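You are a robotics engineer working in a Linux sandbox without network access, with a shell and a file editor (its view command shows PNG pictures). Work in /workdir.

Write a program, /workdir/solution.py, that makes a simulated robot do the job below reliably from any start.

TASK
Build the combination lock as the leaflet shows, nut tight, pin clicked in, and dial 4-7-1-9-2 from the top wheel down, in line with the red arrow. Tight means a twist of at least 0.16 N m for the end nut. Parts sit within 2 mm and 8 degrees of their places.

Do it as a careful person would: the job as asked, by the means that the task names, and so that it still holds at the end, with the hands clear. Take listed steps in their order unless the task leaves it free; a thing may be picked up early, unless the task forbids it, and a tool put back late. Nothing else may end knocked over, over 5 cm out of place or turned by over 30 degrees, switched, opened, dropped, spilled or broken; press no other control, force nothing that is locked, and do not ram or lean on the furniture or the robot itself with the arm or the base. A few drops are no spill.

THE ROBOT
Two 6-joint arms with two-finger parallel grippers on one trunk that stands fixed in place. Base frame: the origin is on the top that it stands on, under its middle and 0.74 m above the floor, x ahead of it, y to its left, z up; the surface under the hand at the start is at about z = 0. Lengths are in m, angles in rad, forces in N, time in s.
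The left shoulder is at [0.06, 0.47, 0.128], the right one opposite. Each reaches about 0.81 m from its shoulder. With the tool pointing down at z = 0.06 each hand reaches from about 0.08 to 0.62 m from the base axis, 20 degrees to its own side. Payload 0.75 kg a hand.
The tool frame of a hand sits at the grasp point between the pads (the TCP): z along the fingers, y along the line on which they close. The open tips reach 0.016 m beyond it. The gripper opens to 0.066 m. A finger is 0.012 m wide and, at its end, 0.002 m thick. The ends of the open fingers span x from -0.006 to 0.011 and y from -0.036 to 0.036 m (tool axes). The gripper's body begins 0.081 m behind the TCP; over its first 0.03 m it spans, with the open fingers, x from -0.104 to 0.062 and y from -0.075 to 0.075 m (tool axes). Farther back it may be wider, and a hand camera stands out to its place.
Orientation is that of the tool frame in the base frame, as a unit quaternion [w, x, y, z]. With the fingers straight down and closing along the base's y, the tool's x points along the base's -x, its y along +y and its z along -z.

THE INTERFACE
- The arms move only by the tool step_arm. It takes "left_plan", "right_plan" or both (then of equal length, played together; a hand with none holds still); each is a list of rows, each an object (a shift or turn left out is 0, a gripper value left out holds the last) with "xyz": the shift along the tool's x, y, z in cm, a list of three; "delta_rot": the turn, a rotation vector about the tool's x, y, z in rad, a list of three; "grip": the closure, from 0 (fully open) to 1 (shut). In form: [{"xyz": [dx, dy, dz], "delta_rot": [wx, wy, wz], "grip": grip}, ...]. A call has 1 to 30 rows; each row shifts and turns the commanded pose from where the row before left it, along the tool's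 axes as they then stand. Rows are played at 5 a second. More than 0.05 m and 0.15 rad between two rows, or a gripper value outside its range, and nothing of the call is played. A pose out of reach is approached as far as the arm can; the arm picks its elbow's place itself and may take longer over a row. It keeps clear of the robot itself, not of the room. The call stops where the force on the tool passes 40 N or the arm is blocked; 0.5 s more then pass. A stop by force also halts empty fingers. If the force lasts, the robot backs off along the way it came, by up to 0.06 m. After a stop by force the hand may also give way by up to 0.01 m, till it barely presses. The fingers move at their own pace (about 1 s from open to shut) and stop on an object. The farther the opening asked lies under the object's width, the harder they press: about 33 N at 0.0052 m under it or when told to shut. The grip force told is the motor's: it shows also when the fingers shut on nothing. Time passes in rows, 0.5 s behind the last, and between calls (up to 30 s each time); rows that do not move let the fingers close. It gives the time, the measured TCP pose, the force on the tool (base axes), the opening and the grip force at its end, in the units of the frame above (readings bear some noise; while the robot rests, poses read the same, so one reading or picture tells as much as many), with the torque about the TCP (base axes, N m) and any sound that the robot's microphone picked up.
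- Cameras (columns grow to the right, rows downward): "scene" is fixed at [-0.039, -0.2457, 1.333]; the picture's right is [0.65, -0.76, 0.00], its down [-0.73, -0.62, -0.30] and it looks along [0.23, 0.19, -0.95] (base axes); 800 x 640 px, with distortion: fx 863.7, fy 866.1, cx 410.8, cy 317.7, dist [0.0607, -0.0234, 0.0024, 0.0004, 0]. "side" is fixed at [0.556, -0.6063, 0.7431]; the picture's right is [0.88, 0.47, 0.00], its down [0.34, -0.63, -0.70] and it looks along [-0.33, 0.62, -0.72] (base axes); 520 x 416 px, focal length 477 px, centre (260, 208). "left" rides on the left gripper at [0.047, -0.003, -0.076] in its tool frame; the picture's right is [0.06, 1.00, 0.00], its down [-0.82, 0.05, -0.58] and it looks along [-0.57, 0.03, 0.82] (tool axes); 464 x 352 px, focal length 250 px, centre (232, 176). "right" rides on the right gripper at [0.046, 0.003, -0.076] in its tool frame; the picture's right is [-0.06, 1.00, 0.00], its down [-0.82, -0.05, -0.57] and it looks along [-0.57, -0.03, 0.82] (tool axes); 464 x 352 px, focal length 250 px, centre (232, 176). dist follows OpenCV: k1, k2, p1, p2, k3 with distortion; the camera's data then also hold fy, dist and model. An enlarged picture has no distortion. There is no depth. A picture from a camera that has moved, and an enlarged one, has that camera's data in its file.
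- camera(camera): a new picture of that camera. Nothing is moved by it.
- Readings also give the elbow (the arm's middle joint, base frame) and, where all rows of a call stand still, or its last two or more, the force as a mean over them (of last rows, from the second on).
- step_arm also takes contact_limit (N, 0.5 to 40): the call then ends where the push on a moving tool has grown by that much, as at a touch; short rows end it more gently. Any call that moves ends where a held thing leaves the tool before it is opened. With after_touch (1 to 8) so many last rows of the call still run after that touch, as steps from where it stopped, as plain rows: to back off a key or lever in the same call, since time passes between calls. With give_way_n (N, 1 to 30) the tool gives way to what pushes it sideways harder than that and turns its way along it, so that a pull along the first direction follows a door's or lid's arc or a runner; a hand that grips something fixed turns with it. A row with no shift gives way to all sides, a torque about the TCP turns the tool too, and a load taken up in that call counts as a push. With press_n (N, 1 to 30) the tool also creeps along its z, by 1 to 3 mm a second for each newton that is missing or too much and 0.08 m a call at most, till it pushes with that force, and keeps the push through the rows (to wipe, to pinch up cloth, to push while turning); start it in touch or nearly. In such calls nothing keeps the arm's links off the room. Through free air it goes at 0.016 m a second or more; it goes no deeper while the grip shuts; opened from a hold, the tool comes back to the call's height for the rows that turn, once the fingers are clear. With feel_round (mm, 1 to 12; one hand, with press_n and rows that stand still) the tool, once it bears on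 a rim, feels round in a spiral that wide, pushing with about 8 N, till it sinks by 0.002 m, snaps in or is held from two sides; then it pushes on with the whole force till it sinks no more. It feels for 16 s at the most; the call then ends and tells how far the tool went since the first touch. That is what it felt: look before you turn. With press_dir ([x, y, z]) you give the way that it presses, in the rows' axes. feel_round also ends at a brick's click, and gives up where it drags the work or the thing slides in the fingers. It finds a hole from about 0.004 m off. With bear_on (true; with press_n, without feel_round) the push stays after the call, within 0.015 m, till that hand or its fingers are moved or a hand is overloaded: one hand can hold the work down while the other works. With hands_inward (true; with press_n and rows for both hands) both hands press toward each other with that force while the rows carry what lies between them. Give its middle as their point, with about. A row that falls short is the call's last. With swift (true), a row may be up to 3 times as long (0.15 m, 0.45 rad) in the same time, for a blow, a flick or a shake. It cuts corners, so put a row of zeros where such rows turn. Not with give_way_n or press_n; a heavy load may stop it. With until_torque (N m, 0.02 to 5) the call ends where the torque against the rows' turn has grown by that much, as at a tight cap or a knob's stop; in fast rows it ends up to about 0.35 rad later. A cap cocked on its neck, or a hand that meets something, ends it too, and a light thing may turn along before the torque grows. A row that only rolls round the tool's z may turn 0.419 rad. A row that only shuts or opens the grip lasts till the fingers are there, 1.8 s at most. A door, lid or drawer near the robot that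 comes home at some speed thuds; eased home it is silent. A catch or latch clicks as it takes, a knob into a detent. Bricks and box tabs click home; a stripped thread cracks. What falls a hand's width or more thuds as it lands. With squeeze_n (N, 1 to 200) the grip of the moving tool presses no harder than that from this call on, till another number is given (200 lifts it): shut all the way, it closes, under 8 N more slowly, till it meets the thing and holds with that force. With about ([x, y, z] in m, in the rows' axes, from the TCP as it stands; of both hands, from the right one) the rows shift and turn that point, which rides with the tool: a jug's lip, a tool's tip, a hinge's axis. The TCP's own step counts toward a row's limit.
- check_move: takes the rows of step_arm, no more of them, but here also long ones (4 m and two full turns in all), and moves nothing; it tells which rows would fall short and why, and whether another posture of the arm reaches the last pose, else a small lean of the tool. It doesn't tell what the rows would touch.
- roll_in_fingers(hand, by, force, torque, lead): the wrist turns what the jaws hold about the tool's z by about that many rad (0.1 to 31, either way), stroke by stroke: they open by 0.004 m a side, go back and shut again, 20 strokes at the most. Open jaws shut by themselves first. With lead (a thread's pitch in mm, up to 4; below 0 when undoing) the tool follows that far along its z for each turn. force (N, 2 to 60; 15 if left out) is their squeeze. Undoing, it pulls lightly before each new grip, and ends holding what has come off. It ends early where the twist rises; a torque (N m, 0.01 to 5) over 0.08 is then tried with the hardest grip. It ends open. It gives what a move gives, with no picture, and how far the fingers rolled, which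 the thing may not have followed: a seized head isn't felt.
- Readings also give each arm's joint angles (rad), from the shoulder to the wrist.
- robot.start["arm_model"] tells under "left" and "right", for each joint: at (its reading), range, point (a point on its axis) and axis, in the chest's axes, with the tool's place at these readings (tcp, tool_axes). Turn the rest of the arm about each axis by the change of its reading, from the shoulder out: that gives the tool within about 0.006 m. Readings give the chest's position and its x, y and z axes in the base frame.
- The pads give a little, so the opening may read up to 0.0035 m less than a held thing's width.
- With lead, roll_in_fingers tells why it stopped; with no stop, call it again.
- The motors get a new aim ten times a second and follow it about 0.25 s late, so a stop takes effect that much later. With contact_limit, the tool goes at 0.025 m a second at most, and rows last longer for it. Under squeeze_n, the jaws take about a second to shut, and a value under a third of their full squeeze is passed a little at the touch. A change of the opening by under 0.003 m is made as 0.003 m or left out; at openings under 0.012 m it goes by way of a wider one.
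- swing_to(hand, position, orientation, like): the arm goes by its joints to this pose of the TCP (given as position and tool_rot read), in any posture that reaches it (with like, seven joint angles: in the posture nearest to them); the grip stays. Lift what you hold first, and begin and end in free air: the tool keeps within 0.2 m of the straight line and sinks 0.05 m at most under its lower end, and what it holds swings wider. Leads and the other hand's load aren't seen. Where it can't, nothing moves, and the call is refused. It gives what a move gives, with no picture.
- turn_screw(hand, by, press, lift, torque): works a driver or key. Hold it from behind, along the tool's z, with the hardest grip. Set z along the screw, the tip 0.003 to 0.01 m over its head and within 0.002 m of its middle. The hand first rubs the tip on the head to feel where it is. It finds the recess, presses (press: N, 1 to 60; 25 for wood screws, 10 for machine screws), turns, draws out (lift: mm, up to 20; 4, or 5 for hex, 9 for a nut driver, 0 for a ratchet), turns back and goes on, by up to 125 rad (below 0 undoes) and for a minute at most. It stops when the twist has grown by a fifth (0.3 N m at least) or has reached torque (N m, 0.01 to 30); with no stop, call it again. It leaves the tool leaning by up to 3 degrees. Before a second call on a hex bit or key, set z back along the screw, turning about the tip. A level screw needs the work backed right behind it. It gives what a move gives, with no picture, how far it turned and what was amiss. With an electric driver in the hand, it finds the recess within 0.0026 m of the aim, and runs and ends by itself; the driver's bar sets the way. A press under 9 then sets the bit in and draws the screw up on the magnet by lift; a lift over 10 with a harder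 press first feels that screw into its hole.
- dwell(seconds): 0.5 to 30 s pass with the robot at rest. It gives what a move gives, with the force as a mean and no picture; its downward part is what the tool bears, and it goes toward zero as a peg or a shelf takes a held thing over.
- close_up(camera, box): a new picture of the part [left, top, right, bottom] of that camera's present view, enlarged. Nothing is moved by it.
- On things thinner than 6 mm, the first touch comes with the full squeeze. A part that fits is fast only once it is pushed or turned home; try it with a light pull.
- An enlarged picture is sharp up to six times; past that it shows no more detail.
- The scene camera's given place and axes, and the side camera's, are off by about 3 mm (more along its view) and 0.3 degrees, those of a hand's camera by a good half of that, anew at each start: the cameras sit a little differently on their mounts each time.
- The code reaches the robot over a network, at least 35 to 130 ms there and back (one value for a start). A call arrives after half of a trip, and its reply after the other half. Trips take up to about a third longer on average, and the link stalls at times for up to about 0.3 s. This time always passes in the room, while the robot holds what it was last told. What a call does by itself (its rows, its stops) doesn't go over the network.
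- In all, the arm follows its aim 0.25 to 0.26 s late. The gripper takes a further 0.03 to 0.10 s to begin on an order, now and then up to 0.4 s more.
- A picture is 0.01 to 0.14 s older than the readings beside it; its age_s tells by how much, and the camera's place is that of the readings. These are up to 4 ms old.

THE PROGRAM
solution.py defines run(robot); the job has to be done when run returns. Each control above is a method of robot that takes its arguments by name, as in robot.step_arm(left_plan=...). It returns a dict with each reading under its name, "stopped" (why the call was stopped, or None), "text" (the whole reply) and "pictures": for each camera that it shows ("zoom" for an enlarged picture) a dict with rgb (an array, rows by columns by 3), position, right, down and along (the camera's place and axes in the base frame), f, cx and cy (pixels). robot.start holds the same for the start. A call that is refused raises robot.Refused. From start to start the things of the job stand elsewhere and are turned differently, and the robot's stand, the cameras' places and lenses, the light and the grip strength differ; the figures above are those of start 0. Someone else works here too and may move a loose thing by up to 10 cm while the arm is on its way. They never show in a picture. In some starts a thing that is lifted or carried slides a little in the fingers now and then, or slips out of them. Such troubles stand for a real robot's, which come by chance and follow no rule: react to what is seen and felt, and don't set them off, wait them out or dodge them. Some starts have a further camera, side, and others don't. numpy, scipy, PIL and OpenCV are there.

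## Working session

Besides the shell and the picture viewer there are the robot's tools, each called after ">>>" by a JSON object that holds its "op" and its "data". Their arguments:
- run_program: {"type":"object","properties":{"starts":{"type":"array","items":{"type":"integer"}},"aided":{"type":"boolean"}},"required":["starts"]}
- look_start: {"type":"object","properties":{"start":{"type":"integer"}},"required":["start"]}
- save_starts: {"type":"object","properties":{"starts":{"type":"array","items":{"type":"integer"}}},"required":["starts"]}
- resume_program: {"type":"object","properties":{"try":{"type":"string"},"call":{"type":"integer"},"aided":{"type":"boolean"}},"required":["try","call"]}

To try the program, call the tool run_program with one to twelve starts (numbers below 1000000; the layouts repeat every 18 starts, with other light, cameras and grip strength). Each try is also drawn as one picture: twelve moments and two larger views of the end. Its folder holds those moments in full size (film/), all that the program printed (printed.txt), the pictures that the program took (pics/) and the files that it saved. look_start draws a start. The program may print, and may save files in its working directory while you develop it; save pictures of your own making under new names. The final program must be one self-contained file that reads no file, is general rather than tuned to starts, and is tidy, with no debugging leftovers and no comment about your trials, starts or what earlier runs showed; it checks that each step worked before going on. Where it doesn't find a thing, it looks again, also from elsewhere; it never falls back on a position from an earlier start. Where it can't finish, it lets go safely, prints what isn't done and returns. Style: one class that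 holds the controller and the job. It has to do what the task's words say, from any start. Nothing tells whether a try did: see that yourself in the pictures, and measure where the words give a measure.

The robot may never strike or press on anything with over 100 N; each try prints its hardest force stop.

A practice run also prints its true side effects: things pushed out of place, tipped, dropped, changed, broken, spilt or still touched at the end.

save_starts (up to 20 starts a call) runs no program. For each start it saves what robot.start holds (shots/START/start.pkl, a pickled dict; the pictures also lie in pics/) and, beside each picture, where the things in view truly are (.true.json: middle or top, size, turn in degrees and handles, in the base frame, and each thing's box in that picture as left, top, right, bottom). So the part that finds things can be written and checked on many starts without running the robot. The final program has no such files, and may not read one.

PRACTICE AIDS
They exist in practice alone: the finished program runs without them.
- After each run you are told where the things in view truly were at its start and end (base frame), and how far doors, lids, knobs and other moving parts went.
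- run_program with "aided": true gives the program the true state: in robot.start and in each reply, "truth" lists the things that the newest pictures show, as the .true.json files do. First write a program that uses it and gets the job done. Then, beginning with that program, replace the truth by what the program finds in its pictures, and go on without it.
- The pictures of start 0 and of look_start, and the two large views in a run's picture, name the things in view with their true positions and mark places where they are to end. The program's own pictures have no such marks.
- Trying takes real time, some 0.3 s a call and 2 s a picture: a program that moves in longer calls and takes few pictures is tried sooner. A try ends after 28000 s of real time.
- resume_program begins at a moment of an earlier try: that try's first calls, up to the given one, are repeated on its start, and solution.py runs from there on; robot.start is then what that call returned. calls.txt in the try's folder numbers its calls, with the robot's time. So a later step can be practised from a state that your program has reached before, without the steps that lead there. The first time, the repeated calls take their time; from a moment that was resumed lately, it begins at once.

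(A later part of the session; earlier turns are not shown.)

```bash
cd /workdir && cat src/10_vis.py src/20_things.py
```

```text
import itertools
from types import SimpleNamespace as Record

import cv2
import numpy as np
from scipy.spatial.transform import Rotation

MM = 1e-3
X_AXIS, Y_AXIS, Z_AXIS = np.eye(3)


# ---------------------------------------------------------------- poses (4 x 4 matrices)

def turn(vector):
    return cv2.Rodrigues(np.asarray(vector, float))[0]


def turn_vector(matrix):
    return Rotation.from_matrix(matrix).as_rotvec()


def pose(position=(0, 0, 0), axes=None):
    result = np.eye(4)
    result[:3, 3] = position
    if axes is not None:
        result[:3, :3] = axes
    return result


def upright(position, yaw=0.0):
    return pose(position, turn([0, 0, yaw]))


def invert(frame):
    return pose(-frame[:3, :3].T @ frame[:3, 3], frame[:3, :3].T)


def carry(frame, points):
    return np.asarray(points) @ frame[:3, :3].T + frame[:3, 3]


def nudge(frame, step):
    """Shifts a frame and turns it about its own origin, both along the parent's axes."""
    return pose(frame[:3, 3] + step[:3], turn(step[3:]) @ frame[:3, :3])


def offset(goal, frame):
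    """The nudge that takes frame to goal."""
    return np.r_[goal[:3, 3] - frame[:3, 3], turn_vector(goal[:3, :3] @ frame[:3, :3].T)]


def yaw_of(frame):
    return np.arctan2(frame[1, 0] - frame[0, 1], frame[0, 0] + frame[1, 1])


def wrap(angle, period=2 * np.pi):
    return (angle + period / 2) % period - period / 2


def unit(vectors):
    return vectors / (np.linalg.norm(vectors, axis=-1, keepdims=True) + 1e-12)


# ---------------------------------------------------------------- pictures

def make_view(picture):
    axes = np.array([picture["right"], picture["down"], picture["along"]], float).T
    rgb = np.asarray(picture["rgb"])
    return Record(rgb=rgb, frame=pose(picture["position"], Rotation.from_matrix(axes).as_matrix()),
                  focal=np.array([picture["f"], picture.get("fy", picture["f"])], float),
                  centre=np.array([picture["cx"], picture["cy"]], float) - 0.5,
                  dist=picture.get("dist"), size=np.array(rgb.shape[1::-1]),
                  tone=cv2.GaussianBlur(np.sqrt(rgb.astype(np.float32) + 4), (0, 0), 0.8),
                  free=np.ones(rgb.shape[:2], np.uint8))


def project(view, points):
    local = (np.asarray(points) - view.frame[:3, 3]) @ view.frame[:3, :3]
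    xy = local[..., :2] / np.maximum(local[..., 2:], 1e-3)
    if view.dist is not None:
        k1, k2, p1, p2, k3 = view.dist
        x, y = xy[..., 0], xy[..., 1]
        rr = np.minimum(x * x + y * y, 1.0)
        gain = 1 + rr * (k1 + rr * (k2 + rr * k3))
        xy = np.stack([x * gain + 2 * p1 * x * y + p2 * (rr + 2 * x * x),
                       y * gain + p1 * (rr + 2 * y * y) + 2 * p2 * x * y], -1)
    return xy * view.focal + view.centre


def sample(image, pixels):
    grid = np.asarray(pixels, np.float32)
    flat = grid.reshape(len(grid), -1, 2)
    values = cv2.remap(image, flat, None, cv2.INTER_LINEAR, borderMode=cv2.BORDER_REPLICATE)
    return values.reshape(grid.shape[:-1] + image.shape[2:])


def in_sight(view, pixels, margin=2):
    inside = np.all((pixels > margin) & (pixels < view.size - 1 - margin), axis=-1)
    cells = np.clip(np.round(pixels).astype(int), 0, view.size - 1)
    return inside & (view.free[cells[..., 1], cells[..., 0]] > 0)


# ---------------------------------------------------------------- edge models
# A shape has curves (rows of point and tangent) and solids that hide them; sizes are given in mm.

def circle(radius, z, count=48, start=0.0, end=2 * np.pi):
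    angle = start + (np.arange(count) + 0.5) * (end - start) / count
    c, s, zero = np.cos(angle), np.sin(angle), np.zeros(count)
    return np.c_[radius * c * MM, radius * s * MM, zero + z * MM, -s, c, zero]


def line(a, b, count=10):
    a, b = np.array(a, float), np.array(b, float)
    share = (np.arange(count)[:, None] + 0.5) / count
    return np.c_[(a + (b - a) * share) * MM, np.tile(unit(b - a), (count, 1))]


def rectangle(half_x, half_y, z, count=10):
    corners = [(half_x, half_y, z), (-half_x, half_y, z), (-half_x, -half_y, z), (half_x, -half_y, z)]
    return np.vstack([line(corners[i - 1], corners[i], count) for i in range(4)])


def double_d(radius, half_flat, z, count=14):
    """Outline of a round with flats that face +x and -x."""
    y, angle = np.sqrt(radius ** 2 - half_flat ** 2) - 0.7, np.arccos(half_flat / radius) + 0.1
    return np.vstack([line((half_flat, -y, z), (half_flat, y, z), count),
                      line((-half_flat, -y, z), (-half_flat, y, z), count),
                      circle(radius, z, count, angle, np.pi - angle),
                      circle(radius, z, count, -angle, angle - np.pi)])


def flanks(eye, radius, z0, z1, count=6):
    """The two outline edges of an upright cylinder seen from eye."""
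    bearing, distance = np.arctan2(eye[1], eye[0]), np.hypot(eye[0], eye[1]) / MM
    if distance < 1.3 * radius:
        return np.zeros((0, 6))
    half = np.arccos(radius / distance)
    spots = [(radius * np.cos(a), radius * np.sin(a)) for a in (bearing - half, bearing + half)]
    return np.vstack([line((*xy, z0), (*xy, z1), count) for xy in spots])


def tube(inner, outer, z0, z1):
    def holds(x, y, z):
        rr = x * x + y * y
        return (rr >= inner ** 2) & (rr < outer ** 2) & (z > z0) & (z < z1)
    return holds


def block(half_x, half_y, z0, z1):
    return lambda x, y, z: (abs(x) < half_x) & (abs(y) < half_y) & (z > z0) & (z < z1)


RAY_STEPS = np.r_[np.geomspace(0.5, 12, 14), np.arange(15, 125, 4)]


def unhidden(curves, solids, eye):
    rays = curves[:, None, :3] / MM + unit(eye - curves[:, :3])[:, None] * RAY_STEPS[:, None]
    hidden = np.zeros(len(curves), bool)
    for solid in solids:
        hidden |= solid(rays[..., 0], rays[..., 1], rays[..., 2]).any(1)
    return ~hidden


def outline(view, shape, frame):
    """A shape's visible edge points: where they lie on it, their pixels and their normals."""
    eye = carry(invert(frame), view.frame[:3, 3])
    curves, solids = shape(eye)
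    curves = curves[unhidden(curves, solids, eye)]
    pixels = project(view, carry(frame, curves[:, :3]))
    along = unit(project(view, carry(frame, curves[:, :3] + 1e-4 * curves[:, 3:])) - pixels)
    return curves[:, :3], pixels, along[:, ::-1] * [1, -1]


def find_edges(view, pixels, normals, width):
    """The nearest strong edge along each normal: its offset in pixels and its strength."""
    steps = np.arange(-width - 1, width + 1.01, 0.5)
    grid = (pixels[:, None, None] + normals[:, None, None] * steps[:, None, None]
            + (normals[:, ::-1] * [1, -1])[:, None, None] * np.array([-1.5, 0, 1.5])[:, None])
    profile = sample(view.tone, grid).mean(2)
    slope = np.linalg.norm(profile[:, 2:] - profile[:, :-2], axis=2)
    before, here, after = slope[:, :-2], slope[:, 1:-1], slope[:, 2:]
    peaks = np.where((here >= before) & (here > after), here, 0)
    best = np.argmax(np.sqrt(peaks) * np.exp(-0.5 * (steps[2:-2] / width) ** 2), 1)
    rows = np.arange(len(pixels))
    a, b, c = before[rows, best], here[rows, best], after[rows, best]
    shift = np.clip(0.5 * (a - c) / np.minimum(a - 2 * b + c, -1e-6), -0.5, 0.5)
    return steps[2:-2][best] + 0.5 * shift, peaks[rows, best]


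def pixel_jacobian(view, points, origin, normals):
    """Change of each edge's offset, in pixels, with a nudge about origin."""
    local = (points - view.frame[:3, 3]) @ view.frame[:3, :3]
    scaled = normals * view.focal / local[:, 2:]
    pull = np.c_[scaled, -np.sum(scaled * local[:, :2], 1) / local[:, 2]] @ view.frame[:3, :3].T
    return np.c_[pull, np.cross(points - origin, pull)]


def fit_shape(views, shape, start, spread, prior=None, widths=(7, 5, 4, 3, 2.5, 2, 2)):
    """Fits a shape's pose to the edges in views; spread is the prior's deviation or covariance."""
    prior = start if prior is None else prior
    spread = np.asarray(spread, float)
    stiffness = np.diag(spread ** -2) if spread.ndim == 1 else np.linalg.inv(spread)
    frame = start
    for width in widths:
        rows, misses, weights = [np.zeros((0, 6))], [[]], [[]]
        for view in views:
            points, pixels, normals = outline(view, shape, frame)
            seen = in_sight(view, pixels)
            if seen.any():
                miss, strength = find_edges(view, pixels[seen], normals[seen], width)
                rows.append(pixel_jacobian(view, carry(frame, points[seen]), frame[:3, 3], normals[seen]))
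                misses.append(miss)
                weights.append(np.clip((strength - 0.1) / 0.3, 0, 1))
        rows, misses, weights = np.vstack(rows), np.concatenate(misses), np.concatenate(weights)
        step, pull = np.zeros(6), offset(prior, frame)
        for _ in range(4):
            trust = weights / (1 + ((misses - rows @ step) / (0.3 * width)) ** 2) ** 2
            information = rows.T @ (rows * trust[:, None]) + stiffness
            step = np.linalg.solve(information, rows.T @ (trust * misses) + stiffness @ pull)
        frame = nudge(frame, step)
    agree = weights * (abs(misses - rows @ step) < 1.2)
    return Record(frame=frame, covariance=np.linalg.inv(information), count=len(misses),
                  support=agree.sum() / max(len(misses), 20))


def edge_field(view, shrink):
    """Edge strength across each of twelve directions, in a picture made smaller by shrink."""
    small = cv2.resize(view.tone, None, fx=1 / shrink, fy=1 / shrink, interpolation=cv2.INTER_AREA)
    free = cv2.resize(view.free, small.shape[1::-1], interpolation=cv2.INTER_NEAREST)
    gx, gy = (cv2.Sobel(small, cv2.CV_32F, *order, scale=1 / 8) for order in ((1, 0), (0, 1)))
    xx, xy, yy = (gx * gx).sum(2), (gx * gy).sum(2), (gy * gy).sum(2)
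    strength = np.sqrt(xx + yy)
    direction = np.arctan2(2 * xy, xx - yy)
    level = strength ** 2 / (strength ** 2 + 0.25 ** 2) * free
    return [cv2.GaussianBlur(level * (np.exp(5 * (np.cos(direction - np.pi * k / 6) - 1)) - 0.18),
                             (0, 0), 0.8).astype(np.float32) for k in range(12)]


def search_shape(view, shape, frames, reach, shrink=2):
    """Slides each candidate pose across the picture by up to reach (m); returns the best and its score."""
    field = edge_field(view, shrink)
    depth = carry(invert(view.frame), frames[0][:3, 3])[2]
    span = int(np.clip(reach / depth * view.focal[0] / shrink, 2, 120))
    padded = [np.pad(layer, 2 * span + 1) for layer in field]
    best_score, best = -1.0, frames[0]
    for frame in frames:
        _, pixels, normals = outline(view, shape, frame)
        cells = np.round((pixels + 0.5) / shrink - 0.5).astype(int) + span + 1
        layers = np.round(np.arctan2(normals[:, 1], normals[:, 0]) / (np.pi / 12)).astype(int) % 12
        usable = np.all((cells >= 0) & (cells < np.array(padded[0].shape[::-1]) - 2 * span), 1)
        total = np.zeros((2 * span + 1,) * 2, np.float32)
        for (x, y), layer in zip(cells[usable], layers[usable]):
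            total += padded[layer][y:y + 2 * span + 1, x:x + 2 * span + 1]
        y, x = np.unravel_index(total.argmax(), total.shape)
        score = total[y, x] / max(len(cells), 1)
        if score > best_score:
            local = carry(invert(view.frame), frame[:3, 3])
            shift = np.r_[(np.array([x, y]) - span) * shrink / view.focal * local[2], 0]
            swing = view.frame[:3, :3] @ np.cross(unit(local), unit(local + shift))
            best_score, best = score, nudge(frame, np.r_[view.frame[:3, :3] @ shift, swing])
    return best, best_score


# ---------------------------------------------------------------- the things (sizes in mm)

FIRST_SEAT, STACK_PITCH, PIN_REST = 42.0, 11.0, 6.0
FLATS_TOP, THREAD_TOP, SPINDLE_TOP, THREAD_PITCH = 100.0, 111.0, 115.0, 1.5
STACK = ["hub", "wheel"] * 5 + ["collar", "nut", "pin"]
SEATS = [FIRST_SEAT + STACK_PITCH * (k // 2) + 2 * (k % 2) for k in range(11)] + [105.0, 67.5]
KEYED = {"hub": np.pi, "wheel": 2 * np.pi}  # parts whose turn matters, and after what turn they are alike again
ARROW = [(-20.4, -5.2, 26.1), (-20.4, 0, 40.6), (-20.4, 5.2, 26.1)]


def ring_shape(outer, top, foot, bore, bore_top):
    curves = np.vstack([circle(outer, top), circle(foot, 0.4),
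                        circle(bore, bore_top, 36), circle(bore, 0.4, 36)])
    return lambda eye: (curves, [tube(bore + 0.2, outer - 0.2, 0.3, top - 0.3)])


def hub_shape(eye):
    def body(x, y, z):
        solid = tube(0, 10.6, 0.6, 10.6)(x, y, z) | tube(0, 14.6, 0.6, 1.3)(x, y, z)
        return solid & ((abs(x) > 6.6) | (x * x + y * y > 8.6 ** 2))
    return np.vstack([circle(15, 1.4), circle(10.8, 3.0, 20), circle(10.8, 10.8, 40),
                      double_d(8.28, 6.29, 10.9, 12), double_d(8.28, 6.29, 0.55, 12)]), [body]


def pin_shape(eye):
    curves = [circle(6, 75, 24), circle(9, 69.5, 32), circle(9, 48.3, 32),
              flanks(eye, 9, 49, 69, 10), flanks(eye, 3.3, 4, 46, 14)]
    return np.vstack(curves), [tube(0, 8.7, 48.3, 69.5), tube(0, 6, 69, 74.8)]


def threaded(shape, height):
    """A ring's shape where the spindle, with the ring at height on it, hides some of it."""
    spindle = [tube(0, 5.9, -height, SPINDLE_TOP - height), tube(0, 8, -height, 98 - height)]
    return lambda eye: (shape(eye)[0], shape(eye)[1] + spindle)


def plate_outline(eye, half_x=34, half_y=52, top=10.6, rounding=3.2):
    """The outline of a plate with rounded edges."""
    edges = []
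    for normal, half, along, length in ((X_AXIS, half_x, Y_AXIS, half_y), (Y_AXIS, half_y, X_AXIS, half_x)):
        for out in (normal, -normal):
            near = eye @ out / MM > half
            core = out * (half - rounding) + Z_AXIS * (rounding - 1.2 if near else top - rounding)
            ray = eye / MM - core
            rim = core + rounding * unit(out * ray[2] - Z_AXIS * (ray @ out))
            edges.append(line(rim - along * (length - 4), rim + along * (length - 4), 16))
    return np.vstack(edges)


def lock_shape(count):
    """The lock on its plate with the first count parts on it; the arrow faces -x."""
    wheels_top = FIRST_SEAT + STACK_PITCH * min(count // 2, 5) + 8 * (count > 10)
    stack_top = max(wheels_top, FIRST_SEAT + STACK_PITCH * min((count + 1) // 2, 5))

    def shape(eye):
        curves = [plate_outline(eye), rectangle(22.4, 22.4, 22.6), flanks(eye, 17, 26, wheels_top, 8)]
        curves += [line(ARROW[k - 1], ARROW[k], 6) for k in range(3)]
        solids = [block(22.1, 22.1, 0, 22.5), tube(0, 16.5, 0, wheels_top - 0.5), tube(0, 10.5, 0, stack_top),
                  lambda x, y, z: tube(0, 7.7, 0, 97.6)(x, y, z) & (abs(x) < 5.8), tube(0, 5.5, 0, 112.6)]
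        if count == 0:
            curves += [circle(16.75, 42, 32), double_d(8, 6.08, 42, 6)]
        if count < 9:
            curves += [flanks(eye, 8, stack_top + 4, 95, 12), double_d(8, 6.08, 97.75, 6)]
        if count < 12:
            curves += [flanks(eye, 5.82, 106, 112, 4), circle(5.83, 112.8, 24), circle(3.6, 113.8, 24)]
        else:
            solids += [tube(0, 14.5, 0, 114.5), tube(0, 8.7, 0, 142 if count > 12 else 0)]
        return np.vstack(curves), solids
    return shape


# width: where the fingers take it; tips: height of the fingertips over its underside;
# opening: for the grasp; leans: of the hand that mounts it
RING_LEANS = (0.0, -0.17, -0.35)
PARTS = {
    "hub": Record(shape=hub_shape, radius=15, height=11, width=21.6, tips=2.6, opening=28, leans=RING_LEANS),
    "wheel": Record(shape=ring_shape(17, 7.7, 17.08, 11.25, 7.35), radius=17, height=8.5, width=34, tips=1.2,
                    opening=46, leans=RING_LEANS),
    "collar": Record(shape=ring_shape(17, 7.65, 17, 8.26, 7.33), radius=17, height=8, width=34, tips=1.2,
                     opening=46, leans=RING_LEANS),
    "nut": Record(shape=ring_shape(14.5, 10, 14.8, 5.97, 10), radius=15, height=10, width=30, tips=2.0,
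                  opening=42, leans=(0.0,)),
    "pin": Record(shape=pin_shape, radius=9, height=75, width=18, tips=56, opening=34,
                  leans=RING_LEANS + (-0.55, -0.75))}


# ---------------------------------------------------------------- the hand (tool axes, mm)

FULL_OPENING, TIP, PAD_X = 66.0, 15.5, 2.0
FINGERTIPS = pose([0, 0, TIP * MM])
DOWN = np.diag([-1.0, 1.0, -1.0])
FINGER_SECTIONS = [(-5, 9, 2, 16), (-8, 12, 6, 6), (-14, 15, 12, -14), (-22, 21, 20, -41), (-31, 31, 28, -60)]
HAND_BOXES = [(-35, 32, -76, 76, -102, -78), (32, 63, -12, 12, -102, -74), (-113, -35, -26, 26, -141, -100),
              (-35, 35, -35, 35, -230, -102)]


def fingers_shape(gap):
    curves = []
    for side in (1, -1):
        def at(x, out, z):
            return x, side * (gap / 2 + out), z
        curves += [line(at(7.2, 0, 15.4), at(-2.8, 0, 15.4), 8), line(at(-3.8, 0, 15.4), at(-14.7, 3.4, -25.6), 16),
                   line(at(8.2, 0.5, 15.4), at(15.4, 11.9, -15.6), 16)]
    return lambda eye: (np.vstack(curves), [])


def finger_corners(gap, side):
    return MM * np.array([(x, side * (gap / 2 + y), z) for x0, x1, thickness, z in FINGER_SECTIONS
                          for x in (x0, x1) for y in (0, thickness)])


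def hand_boxes(gap):
    """The hand as boxes: rows of middle and half size (m)."""
    boxes, ends = list(HAND_BOXES), [section[3] for section in FINGER_SECTIONS[:-1]] + [-78]
    for (x0, x1, thickness, _), near, far in zip(FINGER_SECTIONS[1:], ends, ends[1:]):
        boxes += [(x0, x1, gap / 2, gap / 2 + thickness, far, near),
                  (x0, x1, -gap / 2 - thickness, -gap / 2, far, near)]
    bounds = MM * np.array(boxes, float).reshape(-1, 3, 2)
    return bounds.mean(2), (bounds[..., 1] - bounds[..., 0]) / 2


def clearance(tool, boxes, balls):
    """Least distance between the hand's boxes and balls (rows of middle and radius)."""
    local = carry(invert(tool), balls[:, :3])
    beyond = np.maximum(abs(local[:, None] - boxes[0]) - boxes[1], 0)
    return np.min(np.linalg.norm(beyond, axis=2) - balls[:, 3:])


def hide(view, points, margin=4):
    """Marks the picture within the hull of points as not to be used."""
    hull = cv2.convexHull(np.clip(project(view, points), -2e4, 2e4).astype(np.int32))
    cv2.fillConvexPoly(view.free, hull, 0)
    cv2.polylines(view.free, [hull], True, 0, 2 * margin)


def tool_pose(point, yaw, lean, pad_x=PAD_X):
    """The tool with the middle between its fingertips at point; it leans about its y axis."""
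    axes = turn([0, 0, yaw]) @ DOWN @ turn([0, lean, 0])
    return pose(point - axes @ np.array([pad_x, 0, TIP]) * MM, axes)


# ---------------------------------------------------------------- the arm
# Its errors: six joint offsets, three sags, a shift of its base, and a nudge of its camera.

ERROR_SPREAD = np.array([0.04] * 6 + [0.02] * 3 + [0.009, 0.009, 0.004] + [0.002] * 3 + [0.004] * 3)


def make_chain(model, chest):
    used = [k for k, (low, high) in enumerate(model["range"]) if high > low]
    points = np.array(model["point"])[used] + chest
    tool = pose(np.array(model["tcp"]) + chest, Rotation.from_matrix(np.array(model["tool_axes"]).T).as_matrix())
    return Record(used=used, home=np.array(model["at"])[used], limits=np.array(model["range"])[used],
                  points=points, axes=unit(np.array(model["axis"])[used]), tool=tool, shoulder=points[1],
                  wrist=carry(invert(tool), points[4]),
                  reach=np.linalg.norm(points[2] - points[1]) + np.linalg.norm(points[4] - points[2]))


def forward(chain, joints, errors=None):
    """The tool's pose and its Jacobian; with errors, where the tool truly is at these readings."""
    axes, shift = np.eye(3), np.zeros(3)
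    if errors is not None:
        levers = forward(chain, joints)[1][2] * [0, 1, 1, 0, 1, 0]
        joints = joints + errors[:6] + levers * np.r_[0, errors[6:8], 0, errors[8], 0]
        shift = errors[9:12]
    points, directions = np.zeros((6, 3)), np.zeros((6, 3))
    for k in range(6):
        points[k], directions[k] = axes @ chain.points[k] + shift, axes @ chain.axes[k]
        axes = axes @ turn(chain.axes[k] * (joints[k] - chain.home[k]))
        shift = points[k] - axes @ chain.points[k]
    frame = pose(shift, axes) @ chain.tool
    return frame, np.vstack([np.cross(directions, frame[:3, 3] - points).T, directions.T])


def inverse(chain, goal, joints, errors=None):
    """Joint readings near the given ones that put the tool at goal, or None."""
    joints = np.array(joints, float)
    for _ in range(40):
        frame, jacobian = forward(chain, joints, errors)
        miss = offset(goal, frame)
        if abs(miss).max() < 1e-5:
            return joints
        step = np.linalg.solve(jacobian.T @ jacobian + 1e-6 * np.eye(6), jacobian.T @ miss)
        joints += step * min(1, 0.4 / abs(step).max())
    return None


def bearing(chain, point):
    return np.arctan2(point[1] - chain.shoulder[1], point[0] - chain.shoulder[0])


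def stretch(chain, tool):
    """How much of its full length the arm needs for this pose."""
    return np.linalg.norm(carry(tool, chain.wrist) - chain.shoulder) / chain.reach


def posture(chain, goal, errors=None):
    """The joints for goal with the elbow up and the wrist unflipped, or None."""
    swing = wrap(bearing(chain, carry(goal, chain.wrist)) - bearing(chain, chain.points[4]))
    seed = np.r_[chain.home[0] + swing * chain.axes[0, 2], 0, 1.3, 0, 1.7, 0]
    local = invert(forward(chain, seed)[0]) @ goal
    seed[5] += yaw_of(local) * np.sign(chain.axes[5] @ chain.tool[:3, 2])
    joints = inverse(chain, goal, seed, errors)
    if joints is None:
        return None
    joints[5] = wrap(joints[5])
    inside = np.all(joints > chain.limits[:, 0] + 0.12) and np.all(joints < chain.limits[:, 1] - 0.12)
    return joints if inside and abs(joints[3]) < 1.3 else None


def plan_rows(start, frames):
    rows = []
    for before, frame in zip([start] + frames, frames):
        local = invert(before) @ frame
        rows.append({"xyz": (100 * local[:3, 3]).tolist(), "delta_rot": turn_vector(local[:3, :3]).tolist()})
    return rows


def straight(start, step, pace):
    """Poses from start along a nudge, at most pace (m) apart."""
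    count = int(max(1, np.ceil(np.linalg.norm(step[:3]) / pace), np.ceil(np.linalg.norm(step[3:]) / 0.12)))
    return [nudge(start, step * (k + 1) / count) for k in range(count)]


def lift(frame, height):
    return nudge(frame, np.r_[0, 0, height, 0, 0, 0])
```

```bash
cd /workdir && cat src/30_survey.py src/35_digits.py; cat dev_common.py t9.py t9_run.py sum.sh
```

```text
# ---------------------------------------------------------------- finding things on the table

TABLE = np.array([[-0.16, -0.62], [0.72, 0.62]])
FLAT_FIT = np.array([0.01, 0.01, 0.5 * MM, 0.01, 0.01, 0.2])
SEATED = 3.0
LEAFLET_DISC = np.array([30, -135, 42]) * MM


def leaflet_shape(eye):
    """The leaflet on its easel, from the middle of its foot."""
    corners = [(0, -210, 1), (0, 210, 1), (193, 210, 265), (193, -210, 265)]
    return np.vstack([line(corners[k - 1], corners[k], 30 if k else 15) for k in range(4)]), []


def stand_shape(eye):
    """The pin's stand; of its sides, the edges that face away are hidden."""
    posts = [line((x, y, 2), (x, y, 32), 4) for x in (-28, 28) for y in (-30, 30)]
    return np.vstack([rectangle(28, 30, 33.5), rectangle(28, 30, 0.5)] + posts), [block(27.7, 29.7, 0, 33.2)]


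def crop(view, point, extent):
    """The part of a view within extent of a point."""
    half = extent / np.linalg.norm(point - view.frame[:3, 3]) * view.focal[0]
    low = np.clip(project(view, point) - half, 0, view.size - 16).astype(int)
    high = np.clip(project(view, point) + half, low + 16, view.size).astype(int)
    cut = (slice(low[1], high[1]), slice(low[0], high[0]))
    return Record(**{**vars(view), "rgb": view.rgb[cut], "tone": view.tone[cut], "free": view.free[cut],
                     "centre": view.centre - low, "size": high - low})


def from_above(view, height, cell):
    """The view laid on a level plane: its points, their colours, and which of them are seen."""
    rays = np.c_[(view.size * [[0, 0], [1, 0], [0, 1], [1, 1]] - view.centre) / view.focal, np.ones(4)]
    rays = rays @ view.frame[:3, :3].T
    corners = view.frame[:2, 3] + rays[:, :2] * (height - view.frame[2, 3]) / np.minimum(rays[:, 2:], -0.05)
    low = np.clip(corners.min(0), TABLE[0], TABLE[1] - 0.02)
    high = np.clip(corners.max(0), low + 0.02, TABLE[1])
    grid = np.stack(np.meshgrid(np.arange(low[0], high[0], cell), np.arange(low[1], high[1], cell), height), -1)[:, :, 0]
    pixels = project(view, grid)
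    return Record(grid=grid, tone=sample(view.tone, pixels), free=in_sight(view, pixels).astype(np.uint8))


def table_colour(view):
    plan = from_above(view, 0.0, 0.01)
    middle = (plan.free > 0) & (abs(plan.grid[..., 0] - 0.22) < 0.2) & (abs(plan.grid[..., 1]) < 0.38)
    return np.median(plan.tone[middle] if middle.sum() > 50 else view.tone.reshape(-1, 3), 0)


def tint(view, tone):
    """Red, green and blue as shares of the table's."""
    return np.moveaxis((tone / view.table) ** 2, -1, 0)


def tint_at(view, frame, curves):
    return tint(view, np.median(sample(view.tone, project(view, carry(frame, curves[:, :3]))[None]), (0, 1)))


def is_red(red, green, blue):
    return (red > 1.8 * green) & (red > 0.25)


def is_green(red, green, blue):
    return (green > 1.18 * red) & (blue < 1.35 * green) & (green > 0.3)


def has_colour(kind, red, green, blue):
    grey = (blue > 0.85 * red) & (blue < 2 * red)
    return {"hub": grey & (green > 0.58), "wheel": grey & (green < 0.7), "nut": grey & (green > 0.3),
            "collar": blue > 2.1 * red, "pin": red > 1.4 * green}[kind]


def roundness(plan):
    """How much each cell, of one millimetre, looks like the middle of a ring."""
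    field, angles = edge_field(plan, 1), np.arange(24) * np.pi / 12
    return np.max([np.mean([np.roll(field[k % 12], (-round(radius * np.sin(a)), -round(radius * np.cos(a))), (0, 1))
                            for k, a in enumerate(angles)], 0) for radius in (17, 15, 11)], 0)


def likely_spots(views, height, size, least, colour=None):
    """Places with a patch of that colour and size (mm), or else a ring, each with the view that shows it best."""
    found, spots = [], []
    for view in views:
        plan = from_above(view, height, MM)
        if colour is None:
            score = roundness(plan)
        else:
            score = cv2.GaussianBlur((colour(*tint(view, plan.tone)) * plan.free).astype(np.float32), (0, 0), size / 3)
        peaks = (score > least) & (score == cv2.dilate(score, np.ones((size, size))))
        found += list(zip(score[peaks], plan.grid[peaks]))
    for _, spot in sorted(found, key=lambda item: -item[0]):
        if all(np.linalg.norm(spot - other) > size / 2 * MM for other in spots):
            spots.append(spot)
    return [(min(views, key=lambda view: abs(project(view, spot) / view.size - 0.5).max()), spot) for spot in spots]


def fit_flat(view, shape, foot, yaws, extent, reach):
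    """Fits a thing that stands level near foot."""
    near = crop(view, foot + [0, 0, extent / 4], extent)
    start, _ = search_shape(near, shape, [upright(foot, yaw) for yaw in yaws], reach, 1)
    ray = start[:3, 3] - view.frame[:3, 3]
    start = upright(view.frame[:3, 3] + ray * (foot[2] - view.frame[2, 3]) / ray[2], yaw_of(start))
    fit = fit_shape([near], shape, start, FLAT_FIT, widths=(4, 3, 2, 2))
    fit.frame = upright(np.r_[fit.frame[:2, 3], foot[2]], yaw_of(fit.frame))
    return fit


def best_fit(fits, least):
    return max((fit for fit in fits if fit.support > least), key=lambda fit: fit.support, default=Record(frame=None)).frame


def find_lock(views):
    fits = [fit_flat(view, lock_shape(0), spot * [1, 1, 0], np.linspace(-1.5, 1.5, 31), 0.14, 0.055)
            for view, spot in likely_spots(views, 0.01, 80, 0.08, is_green)[:3]]
    return best_fit(fits, 0.5)


def find_leaflet(whole, views):
    fits = [fit_shape([whole], leaflet_shape, upright(spot, yaw) @ pose(-LEAFLET_DISC), FLAT_FIT, widths=(8, 6, 4, 3, 2))
            for _, spot in likely_spots(views, LEAFLET_DISC[2], 20, 0.3, is_red)[:3] for yaw in np.linspace(-0.5, 0.5, 17)]
    frame = best_fit(fits, 0.42)
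    return None if frame is None else upright(np.r_[frame[:2, 3], 0], yaw_of(frame))


def find_stand(views):
    """The stand, found by the pin's head over it."""
    fits = [fit_flat(view, stand_shape, spot * [1, 1, 0], np.arange(24) * np.pi / 24, 0.07, 0.012)
            for view, spot in likely_spots(views, 0.07, 20, 0.15, is_red)[:4]]
    return best_fit(fits, 0.5)


def find_rings(views, wanted, clear):
    """The rings on the table, as many of each kind as wanted lists, at places that are clear."""
    found = []
    for view, spot in likely_spots(views, 8 * MM, 25, 0.2):
        foot = spot * [1, 1, 0]
        around = tint_at(view, pose(foot), circle(27, 0))
        if not clear(foot) or not 0.45 < around[1] < 1.8 or abs(np.log(around[2] / around[0])) > 0.17:
            continue
        fits = []
        for kind, radius in (("hub", 12.8), ("wheel", 14), ("collar", 12.5), ("nut", 10)):
            yaws = np.arange(12) * np.pi / 12 if kind == "hub" else [0]
            fit = fit_flat(view, PARTS[kind].shape, foot, yaws, 0.04, 0.009)
            if has_colour(kind, *tint_at(view, fit.frame, circle(radius, 1.5 if kind == "hub" else 8))):
                fits.append(Record(kind=kind, frame=fit.frame, support=fit.support, surveyed=True))
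        found += sorted(fits, key=lambda fit: fit.support)[-1:]
    parts = []
    for part in sorted(found, key=lambda part: -part.support):
        if (part.support > 0.6 and sum(other.kind == part.kind for other in parts) < wanted.count(part.kind)
                and all(np.linalg.norm(part.frame[:3, 3] - other.frame[:3, 3]) > 0.022 for other in parts)):
            parts.append(part)
    return parts


def find_mounted(view, lock, count):
    """The height (mm) at which the next part sits or hangs on the spindle, or None."""
    kind, seat, fits = STACK[count], SEATS[count], []
    around = project(view, carry(lock, circle(72, 0)[:, :3]))
    seen = in_sight(view, around)
    view.table = np.median(sample(view.tone, around[None])[0][seen | ~seen.any()], 0)
    face = {"hub": circle(13.3, 1.5), "wheel": circle(14, 8), "collar": circle(13, 8), "nut": circle(11, 10),
            "pin": circle(3, 75)}[kind]
    for height in np.arange(seat, SPINDLE_TOP + 1, 4):
        shape = PARTS[kind].shape if kind == "pin" else threaded(PARTS[kind].shape, height)
        play = 0.7 * MM if height == seat else 2 * MM
        fit = fit_shape([view], shape, lock @ upright([0, 0, height * MM]), [play, play, 2 * MM, 0.02, 0.02, 0.3],
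                        widths=(5, 4, 3, 2, 2))
        shown = unhidden(face, shape(Z_AXIS)[1], carry(invert(fit.frame), view.frame[:3, 3]))
        colours = tint(view, sample(view.tone, project(view, carry(fit.frame, face[:, :3]))[None])[0])
        fit.frame = invert(lock) @ fit.frame
        fit.support *= np.sum(has_colour(kind, *colours) & shown) > 0.7 * shown.sum()
        fit.support += 0.1 * (abs(fit.frame[2, 3] / MM - seat) < SEATED)
        fits.append(fit)
    frame = best_fit(fits, 0.6)
    return None if frame is None else frame[2, 3] / MM


# ---------------------------------------------------------------- reading the wheels
# A wheel's x axis points at its 0.

CODE = (2, 9, 1, 7, 4)  # from the lowest wheel up
DIGIT_ANGLE, DIGIT_ROW = 36, 0.25
DIALLED = np.radians(180 - DIGIT_ANGLE * np.array(CODE))
# A wheel runs freely on its hub round every twelfth of a turn and binds in between,
# so it is put on within the free stretch that its digit lies in.
FREE_RUNNING = DIALLED - wrap(DIALLED, np.pi / 6)
MOUNTED = DIALLED + np.radians([8, 4, 6, 12, -6])
STACK_PLAY = np.array([1 * MM, 1 * MM, 0.5 * MM, 0.015, 0.015, 0.008])


def stack_shape(eye):
    """The finished stack with its arrow; it has some play in its socket."""
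    curves = [flanks(eye, 17, 44, 104, 24), circle(16.8, 104.7, 40), circle(17, 97.2, 40), circle(14.5, 115, 40),
              flanks(eye, 9, 117, 136, 8)] + [line(ARROW[k - 1], ARROW[k], 6) for k in range(3)]
    return np.vstack(curves), [tube(0, 16.5, 0, 104.4), tube(0, 14.2, 0, 114.7), tube(0, 8.7, 0, 137)]


def digit_band():
    """A wheel's face unrolled counterclockwise from the middle of its 0, a degree to a column."""
    band = np.zeros((34, 360), np.float32)
    for digit in range(10):
        glyph = cv2.putText(np.zeros((160, 160), np.uint8), str(digit), (20, 135), cv2.FONT_HERSHEY_SIMPLEX, 5, 255, 23)
        x, y, width, height = cv2.boundingRect(glyph)
        glyph = cv2.resize(glyph[y:y + height, x:x + width], (15, 26), interpolation=cv2.INTER_AREA) / 255
        if digit == 1:
            glyph = np.pad(cv2.resize(glyph, (9, 26)), ((0, 0), (1, 5)))
            glyph[-4:, 1:] = 1
        band[4:30, np.arange(-7, 8) + DIGIT_ANGLE * digit] = glyph
    return band


def wheel_scores(view, frame):
    """How well the face of a wheel at frame fits each turn, in degrees, about that frame's axis."""
    eye, slack = carry(invert(frame), view.frame[:3, 3]) / MM, 12
    degrees = int(np.degrees(np.arctan2(eye[1], eye[0]))) + np.arange(-60, 61)
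    heights = 4.25 - (np.arange(34 + 2 * slack) - 16.5 - slack) * DIGIT_ROW
    out = np.c_[np.cos(np.radians(degrees)), np.sin(np.radians(degrees)), np.zeros(len(degrees))]
    pixels = project(view, carry(frame, (17 * out + heights[:, None, None] * Z_AXIS) * MM))
    facing = np.sum(unit(eye[:2] - 17 * out[:, :2]) * out[:, :2], 1)
    weight = (in_sight(view, pixels) * np.clip(2 * facing - 0.4, 0, 1)).astype(np.float32)

    def detail(strip):
        return cv2.GaussianBlur(strip, (0, 0), 1.0) - cv2.GaussianBlur(strip, (0, 0), 9, sigmaY=0.5)
    seen, band = detail(sample(view.tone, pixels).mean(2)), detail(np.tile(digit_band(), 3))[3:-3, 360:840]
    scores = []
    for shift in range(2 * slack + 1):
        part, share = (layer[shift + 3:shift + 31] for layer in (seen, weight))
        power = cv2.matchTemplate(band * band, share, cv2.TM_CCORR) * np.sum(share * part * part)
        match = cv2.matchTemplate(band, share * part, cv2.TM_CCORR) / np.sqrt(np.maximum(power, 1e-3))
        scores.append(match[0] * min(share.mean() / 0.15, 1))
    return np.max(scores, 0)[(degrees[0] - np.arange(360)) % 360]


def best_turn(scores):
    """The turn that the scores of some views speak for, or None where they leave doubt."""
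    total = np.sum(scores, 0)
    best = np.argmax(total)
    rival = total[abs(wrap(np.arange(360) - best, 360)) > 18].max()
    return wrap(np.radians(best)) if total[best] - rival > 0.1 and total[best] > 0.55 * len(scores) else None


def turned_to_digits(view, frame, known):
    """A wheel's frame, turned as its digits show; a turn that is known already counts for something."""
    degrees = wrap(np.arange(360), 360)
    scores = wheel_scores(view, frame) + 0.06 * known * (abs(degrees) < 15)
    return frame @ upright([0, 0, 0], np.radians(degrees[scores.argmax()]) * (scores.max() > 0.6))


# ================================================================ development only
import pickle, time, sys, os, traceback
np.set_printoptions(precision=2, suppress=True, linewidth=220)
LOG = open("log.txt", "w")
U6 = np.array([1e3] * 3 + [57.3] * 3)
DEPTH = [0]
NOW = Record(t=0, calls=0, truth=[], t0=time.time(), n=0, reply=None)
def log(*a):
    print("%6.1f c%03d" % (NOW.t, NOW.calls), " " * DEPTH[0], *a, file=LOG, flush=True)
class Spy:
    def __init__(s, robot):
        s.robot = robot; s.start = robot.start; s.Refused = robot.Refused
        NOW.truth = robot.start.get("truth", [])
    def __getattr__(s, name):
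        f = getattr(s.robot, name)
        def call(**kw):
            r = f(**kw); NOW.calls += 1; NOW.t = r.get("time", NOW.t)
            if r.get("truth"): NOW.truth = r["truth"]
            if name not in ("close_up", "camera", "check_move"):
                NOW.reply = r
                odd = {k: v for k, v in r.items() if v is not None and not any(k.startswith(p) for p in ("left_", "right_", "chest", "time", "text", "pictures", "truth", "stops so far")) and "joints allow" not in k}
                if odd: log("   !!", name, odd)
            if name == "check_move" and "every row" not in r["text"]: log("   check_move:", r["text"][:200])
            return r
        return call
def draw(view, items, scale=1.5):
    im = (255 * (view.rgb[..., ::-1] / 255.) ** 0.65).astype(np.uint8); im = cv2.resize(im, None, fx=scale, fy=scale, interpolation=cv2.INTER_CUBIC)
    m = cv2.resize(view.free, im.shape[1::-1], interpolation=0); im[(m == 0) & (cv2.dilate(m, np.ones((3, 3))) > 0)] = (255, 128, 0)
    for k, (shape, frame) in enumerate(items):
        for p in outline(view, shape, frame)[1]:
            cv2.circle(im, tuple(np.round(np.clip(((p + .5) * scale - .5) * 16, -1e6, 1e6)).astype(int).tolist()), 16, [(0, 0, 255), (0, 255, 0), (255, 0, 255)][k % 3], -1, cv2.LINE_AA, 4)
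    return im
_fit = fit_shape
FITS = []; KEEP = False; NOW.kind = None
def fit_shape(views, shape, start, *a, **k):
    f = _fit(views, shape, start, *a, **k)
    FITS.append((views[0], shape, f)); del FITS[:-8]
    return f
def snap(tag):
    if not FITS: return
    v, s, f = FITS[-1]; NOW.n += 1
    cv2.imwrite("d%03d_c%03d_%s.jpg" % (NOW.n, NOW.calls, tag), draw(v, [(s, f.frame)]))
    if KEEP: pickle.dump((v.rgb, v.frame, v.focal, v.centre, np.packbits(v.free), f.frame, getattr(v, "tool", None), getattr(s, "tag", None), NOW.kind), open("d%03d_%s.pkl" % (NOW.n, tag), "wb"))
    return "sup " + " ".join("%.2f/%d" % (x[2].support, x[2].count) for x in FITS if x[0] is v) + " d%03d" % NOW.n
def short(x):
    if isinstance(x, np.ndarray) and x.shape == (4, 4): return "[%.1f %.1f %.1f]" % tuple(x[:3, 3] * 1e3)
    if isinstance(x, Record): return getattr(x, "name", None) or getattr(x, "kind", None) or ("cost %.2f" % x.cost if hasattr(x, "cost") else "rec")
    if isinstance(x, (float, np.floating)): return "%.4f" % x
    return str(x)[:60]
def trace(name, after=None, quiet=False):
    f = getattr(LockBuilder, name, None)
    if f is None: return
    def g(self, *a, **k):
        if not quiet: log(name, *[short(x) for x in a], *["%s=%s" % (n, short(x)) for n, x in k.items()])
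        DEPTH[0] += 1; NOW.kind = self.count
        try: r = f(self, *a, **k)
        finally: DEPTH[0] -= 1
        extra = after(self, r, *a, **k) if after else ""
        if quiet or r is not None or extra: log(name, "->", short(r), extra)
        return r
    setattr(LockBuilder, name, g)
def _steer(self, r, arm, goal, *a, **k):
    t = self.tool(arm); m = self.miss(arm, goal)
    return "z %.1f miss %s sag %s F %s gap %.1f" % (t[2, 3] * 1e3, (m * U6).round(1), (arm.sag * 1e3).round().astype(int), arm.force, arm.gap)
trace("steer", _steer, True); trace("travel", _steer, True)
trace("grip", lambda s, r, arm, o: "gap %.1f z %.1f" % (arm.gap, s.tool(arm)[2, 3] * 1e3), True)
def _res(s, arm): return "res %s" % (s.explain(arm, arm.sightings[-1])[0] * U6).round(2) if arm.sightings else ""
trace("sight_lock", lambda s, r, arm, v, *a, **k: "%s %s %s" % (snap("lock"), _res(s, arm), "" if r is None else "local %s" % (offset(r, arm.lock) * U6).round(2)), True)
trace("sight_part", lambda s, r, arm, p: "%s %s %s yaw %.1f" % (snap("part"), _res(s, arm), short(p.frame), np.degrees(yaw_of(p.frame))), True)
trace("sight_fingers", lambda s, r, arm: "%s %s" % (snap("fingers"), arm.errors[12:] * 1e3), True)
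trace("sight_held", lambda s, r, arm, *a: "%s held %s gap %.1f" % (snap("held"), (offset(arm.held.frame @ pose(axes=DOWN), np.eye(4))[:3] * 1e3).round(2), arm.gap) + " axis %s yaw %.1f" % (np.degrees(arm.held.frame[:2, 2]).round(1), np.degrees(np.arctan2(arm.held.frame[1, 0], arm.held.frame[0, 0]))), True)
trace("best_grasp", lambda s, r, *a: "" if r is None else "%s %s lean %.2f" % (r.arm.name, short(r.part.frame), np.arccos(-r.tool[2, 2])), True); trace("free_spot", None, True)
for _n in ("pick", "thread_on", "learn_lock", "lower", "settle", "let_go", "pass_rim", "fetch", "lay_down", "park"): trace(_n)
KINDS = {"wheel hub": "hub", "number wheel": "wheel", "thrust collar": "collar", "end nut": "nut", "locking pin": "pin"}
def truth_survey(job):
    things = {(t["name"], tuple(t["centre"])): t for t in job.robot.start["truth"] if "combination" in t["name"]}
    for cam in ("scene", "side"):
        try: r = job.robot.camera(camera=cam)
        except Exception: continue
        for t in r["truth"]: things[t["name"], tuple(t["centre"])] = t
    job.loose = []; pickle.dump(list(things.values()), open("truth%03d.pkl" % NOW.calls, "wb"))
    for t in things.values():
        c, yaw = np.array(t["centre"]), np.radians(t["yaw"] + 90)
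        if t["name"] == "combination lock body" and job.lock is None: job.lock = upright([c[0] + 0.0017, c[1], 0], yaw)
    for t in things.values():
        c, yaw = np.array(t["centre"]), np.radians(t["yaw"] + 90)
        if t["name"] == "pin stand": job.stand = upright([c[0], c[1], 0], yaw)
        elif "leaflet" in t["name"]: job.leaflet = upright([c[0], c[1], 0], yaw) @ pose([-0.0965, 0, 0])
        elif t["name"] in KINDS and np.linalg.norm(c[:2] - job.lock[:2, 3]) > 0.01:
            job.loose.append(Record(kind=KINDS[t["name"]], frame=upright([c[0], c[1], t["foot_top_z"][0]], yaw), surveyed=True))
def near_lock(job):
    for t in NOW.truth:
        if np.linalg.norm(np.array(t["centre"][:2]) - job.lock[:2, 3]) < 0.04:
            log("   TRUE", t["name"], t["centre"], t["yaw"], t["tilt"], t["foot_top_z"])

def save_state(job):
    state = {k: v for k, v in job.__dict__.items() if k != "robot"}
    pickle.dump(state, open("state_%02d_c%d.pkl" % (job.count, NOW.calls), "wb")); log("STATE saved", job.count, NOW.calls)
def load_state(robot, path):
    job = LockBuilder.__new__(LockBuilder); job.__dict__.update(pickle.load(open(path, "rb"))); job.robot = Spy(robot)
    NOW.calls = int(path.split("_c")[-1][:-4])
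    return job
def save_tiles(job):
    for name in ("scene", "side"):
        if name in job.robot.start["pictures"]:
            h, w = np.asarray(job.robot.start["pictures"][name]["rgb"]).shape[:2]
            tiles = [job.robot.camera(camera=name)["pictures"][name]]
            for i in range(4 if name == "scene" else 0):
                for j in range(4):
                    tiles.append(job.robot.close_up(camera=name, box=[round(i * w * 2 / 9), round(j * h * 2 / 9), round(i * w * 2 / 9 + w / 3), round(j * h * 2 / 9 + h / 3)])["pictures"]["zoom"])
            pickle.dump((tiles, [(a.chain, a.joints) for a in job.arms]), open("tiles_%s.pkl" % name, "wb"))
def show(job, arm, tag, z=.105, extent=.04):
    v = job.look(arm, carry(arm.lock, [0, 0, z]), extent); NOW.n += 1
    cv2.imwrite("d%03d_c%03d_%s.jpg" % (NOW.n, NOW.calls, tag), draw(v, [(lock_shape(job.count), arm.lock)])); tops()
    pickle.dump((v.rgb, v.frame, v.focal, v.centre, np.packbits(v.free), arm.lock, v.tool, None, job.count), open("d%03d_%s.pkl" % (NOW.n, tag), "wb"))
    pickle.dump(NOW.truth, open("d%03d_%s.truth" % (NOW.n, tag), "wb"))
    return v
def tops():
    log("   TRUE", *["%s %s %s %s;" % (t["name"][-4:], t["centre"], t["yaw"], t["tilt"]) for t in NOW.truth if t["name"] in ("end nut", "combination lock body", "locking pin")])
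LEADS = []
_play = LockBuilder.play
def play(self, arm, frames, *a, **k):
    ok = _play(self, arm, frames, *a, **k)
    if ok:
        q = inverse(arm.chain, arm.aim @ invert(invert(forward(arm.chain, arm.joints)[0]) @ arm.read), arm.joints)
        if q is not None: LEADS.append(np.r_[arm.joints, q - arm.joints, forward(arm.chain, arm.joints)[1].T @ np.r_[arm.force, NOW.reply[arm.name + "_wrist_torque"]]])
        if len(LEADS) % 10 == 0: np.save("leads.npy", LEADS)
    return ok
LockBuilder.play = play
def _true(job):
    return " ".join("%s@%.0f/%s" % (t["name"].split()[-1], t["foot_top_z"][0] * 1e3, t["yaw"]) for t in sorted(NOW.truth, key=lambda t: t["centre"][2])
                    if t["name"] in KINDS and np.linalg.norm(np.array(t["centre"][:2]) - job.lock[:2, 3]) < 0.03)
def _stock(job, r):
    for k, t in enumerate(NOW.tiles[-1:]): cv2.imwrite("survey_c%03d.jpg" % NOW.calls, t.rgb[..., ::-1])
    return "lock %s leaflet %s %s" % (short(job.lock), short(job.leaflet), " ".join("%s%s" % (p.kind, short(p.frame)) for p in job.loose))
NOW.tiles = []
def _tiles(job, r, camera, n):
    NOW.tiles = [r[0]]
    if NOW.calls > 60: pickle.dump([(v.rgb, v.frame, v.focal, v.centre, v.dist) for v in [r[0]] + r[1]], open("tiles_c%03d_%s.pkl" % (NOW.calls, camera), "wb"))
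    return camera
trace("tiles", _tiles, True)
trace("roll", lambda s, r, arm, a, *x, **k: "%.2f twist %.3f torque %.3f F %s gap %.1f %s" % (a, s.twist(arm), arm.torque, arm.force, arm.gap, short(s.tool(arm))), True)
trace("sight_mounted", lambda s, r, arm: "%s TRUE %s" % (snap("seat"), _true(s)))
trace("read_wheels", lambda s, r, *a: "NEED %s %s" % (None if r is None else np.degrees(r).round(), snap("dial")))
trace("survey", _stock); trace("roll_room", None, True)
trace("add_part", lambda s, r: (save_state(s), "DONE %d %s real %.0f" % (s.count, STACK[s.count], time.time() - NOW.t0))[1])
for _n in ("mount", "enter", "retake", "run_nut", "ease_round", "runs_free", "tighten", "screw_on", "push_in", "turn_wheel", "empty_hands", "surround", "dial", "press_home", "hover"): trace(_n)
def run(robot):
    job = LockBuilder(Spy(robot))
    try: job.work()
    except Exception: log(traceback.format_exc()); print(traceback.format_exc())
    log("real time", time.time() - NOW.t0)
#!/bin/bash
# sum.sh NNN: the short story of each try of a run
for s in runs/$1_start*; do
  echo "== $s: $(cat $s/printed.txt | tr '\n' ' ' | cut -c1-300)"
  grep -E "!!|empty_hands$|tighten ->|push_in ->|NEED|runs_free -> False|retake" $s/log.txt | grep -vE "NEED \[ *-?[0-9]+\.\]" | sed -E "s/read_wheels.*NEED/NEED/; s/ sup .*//; s/, 'stopped in.*//; s/ +/ /g; s/; the commanded.*//; s/step_arm//" | cut -c1-130 | tr '\n' ';' | sed -E 's/; ?[0-9.]+ c[0-9]+ NEED/ /g'; echo
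done
```

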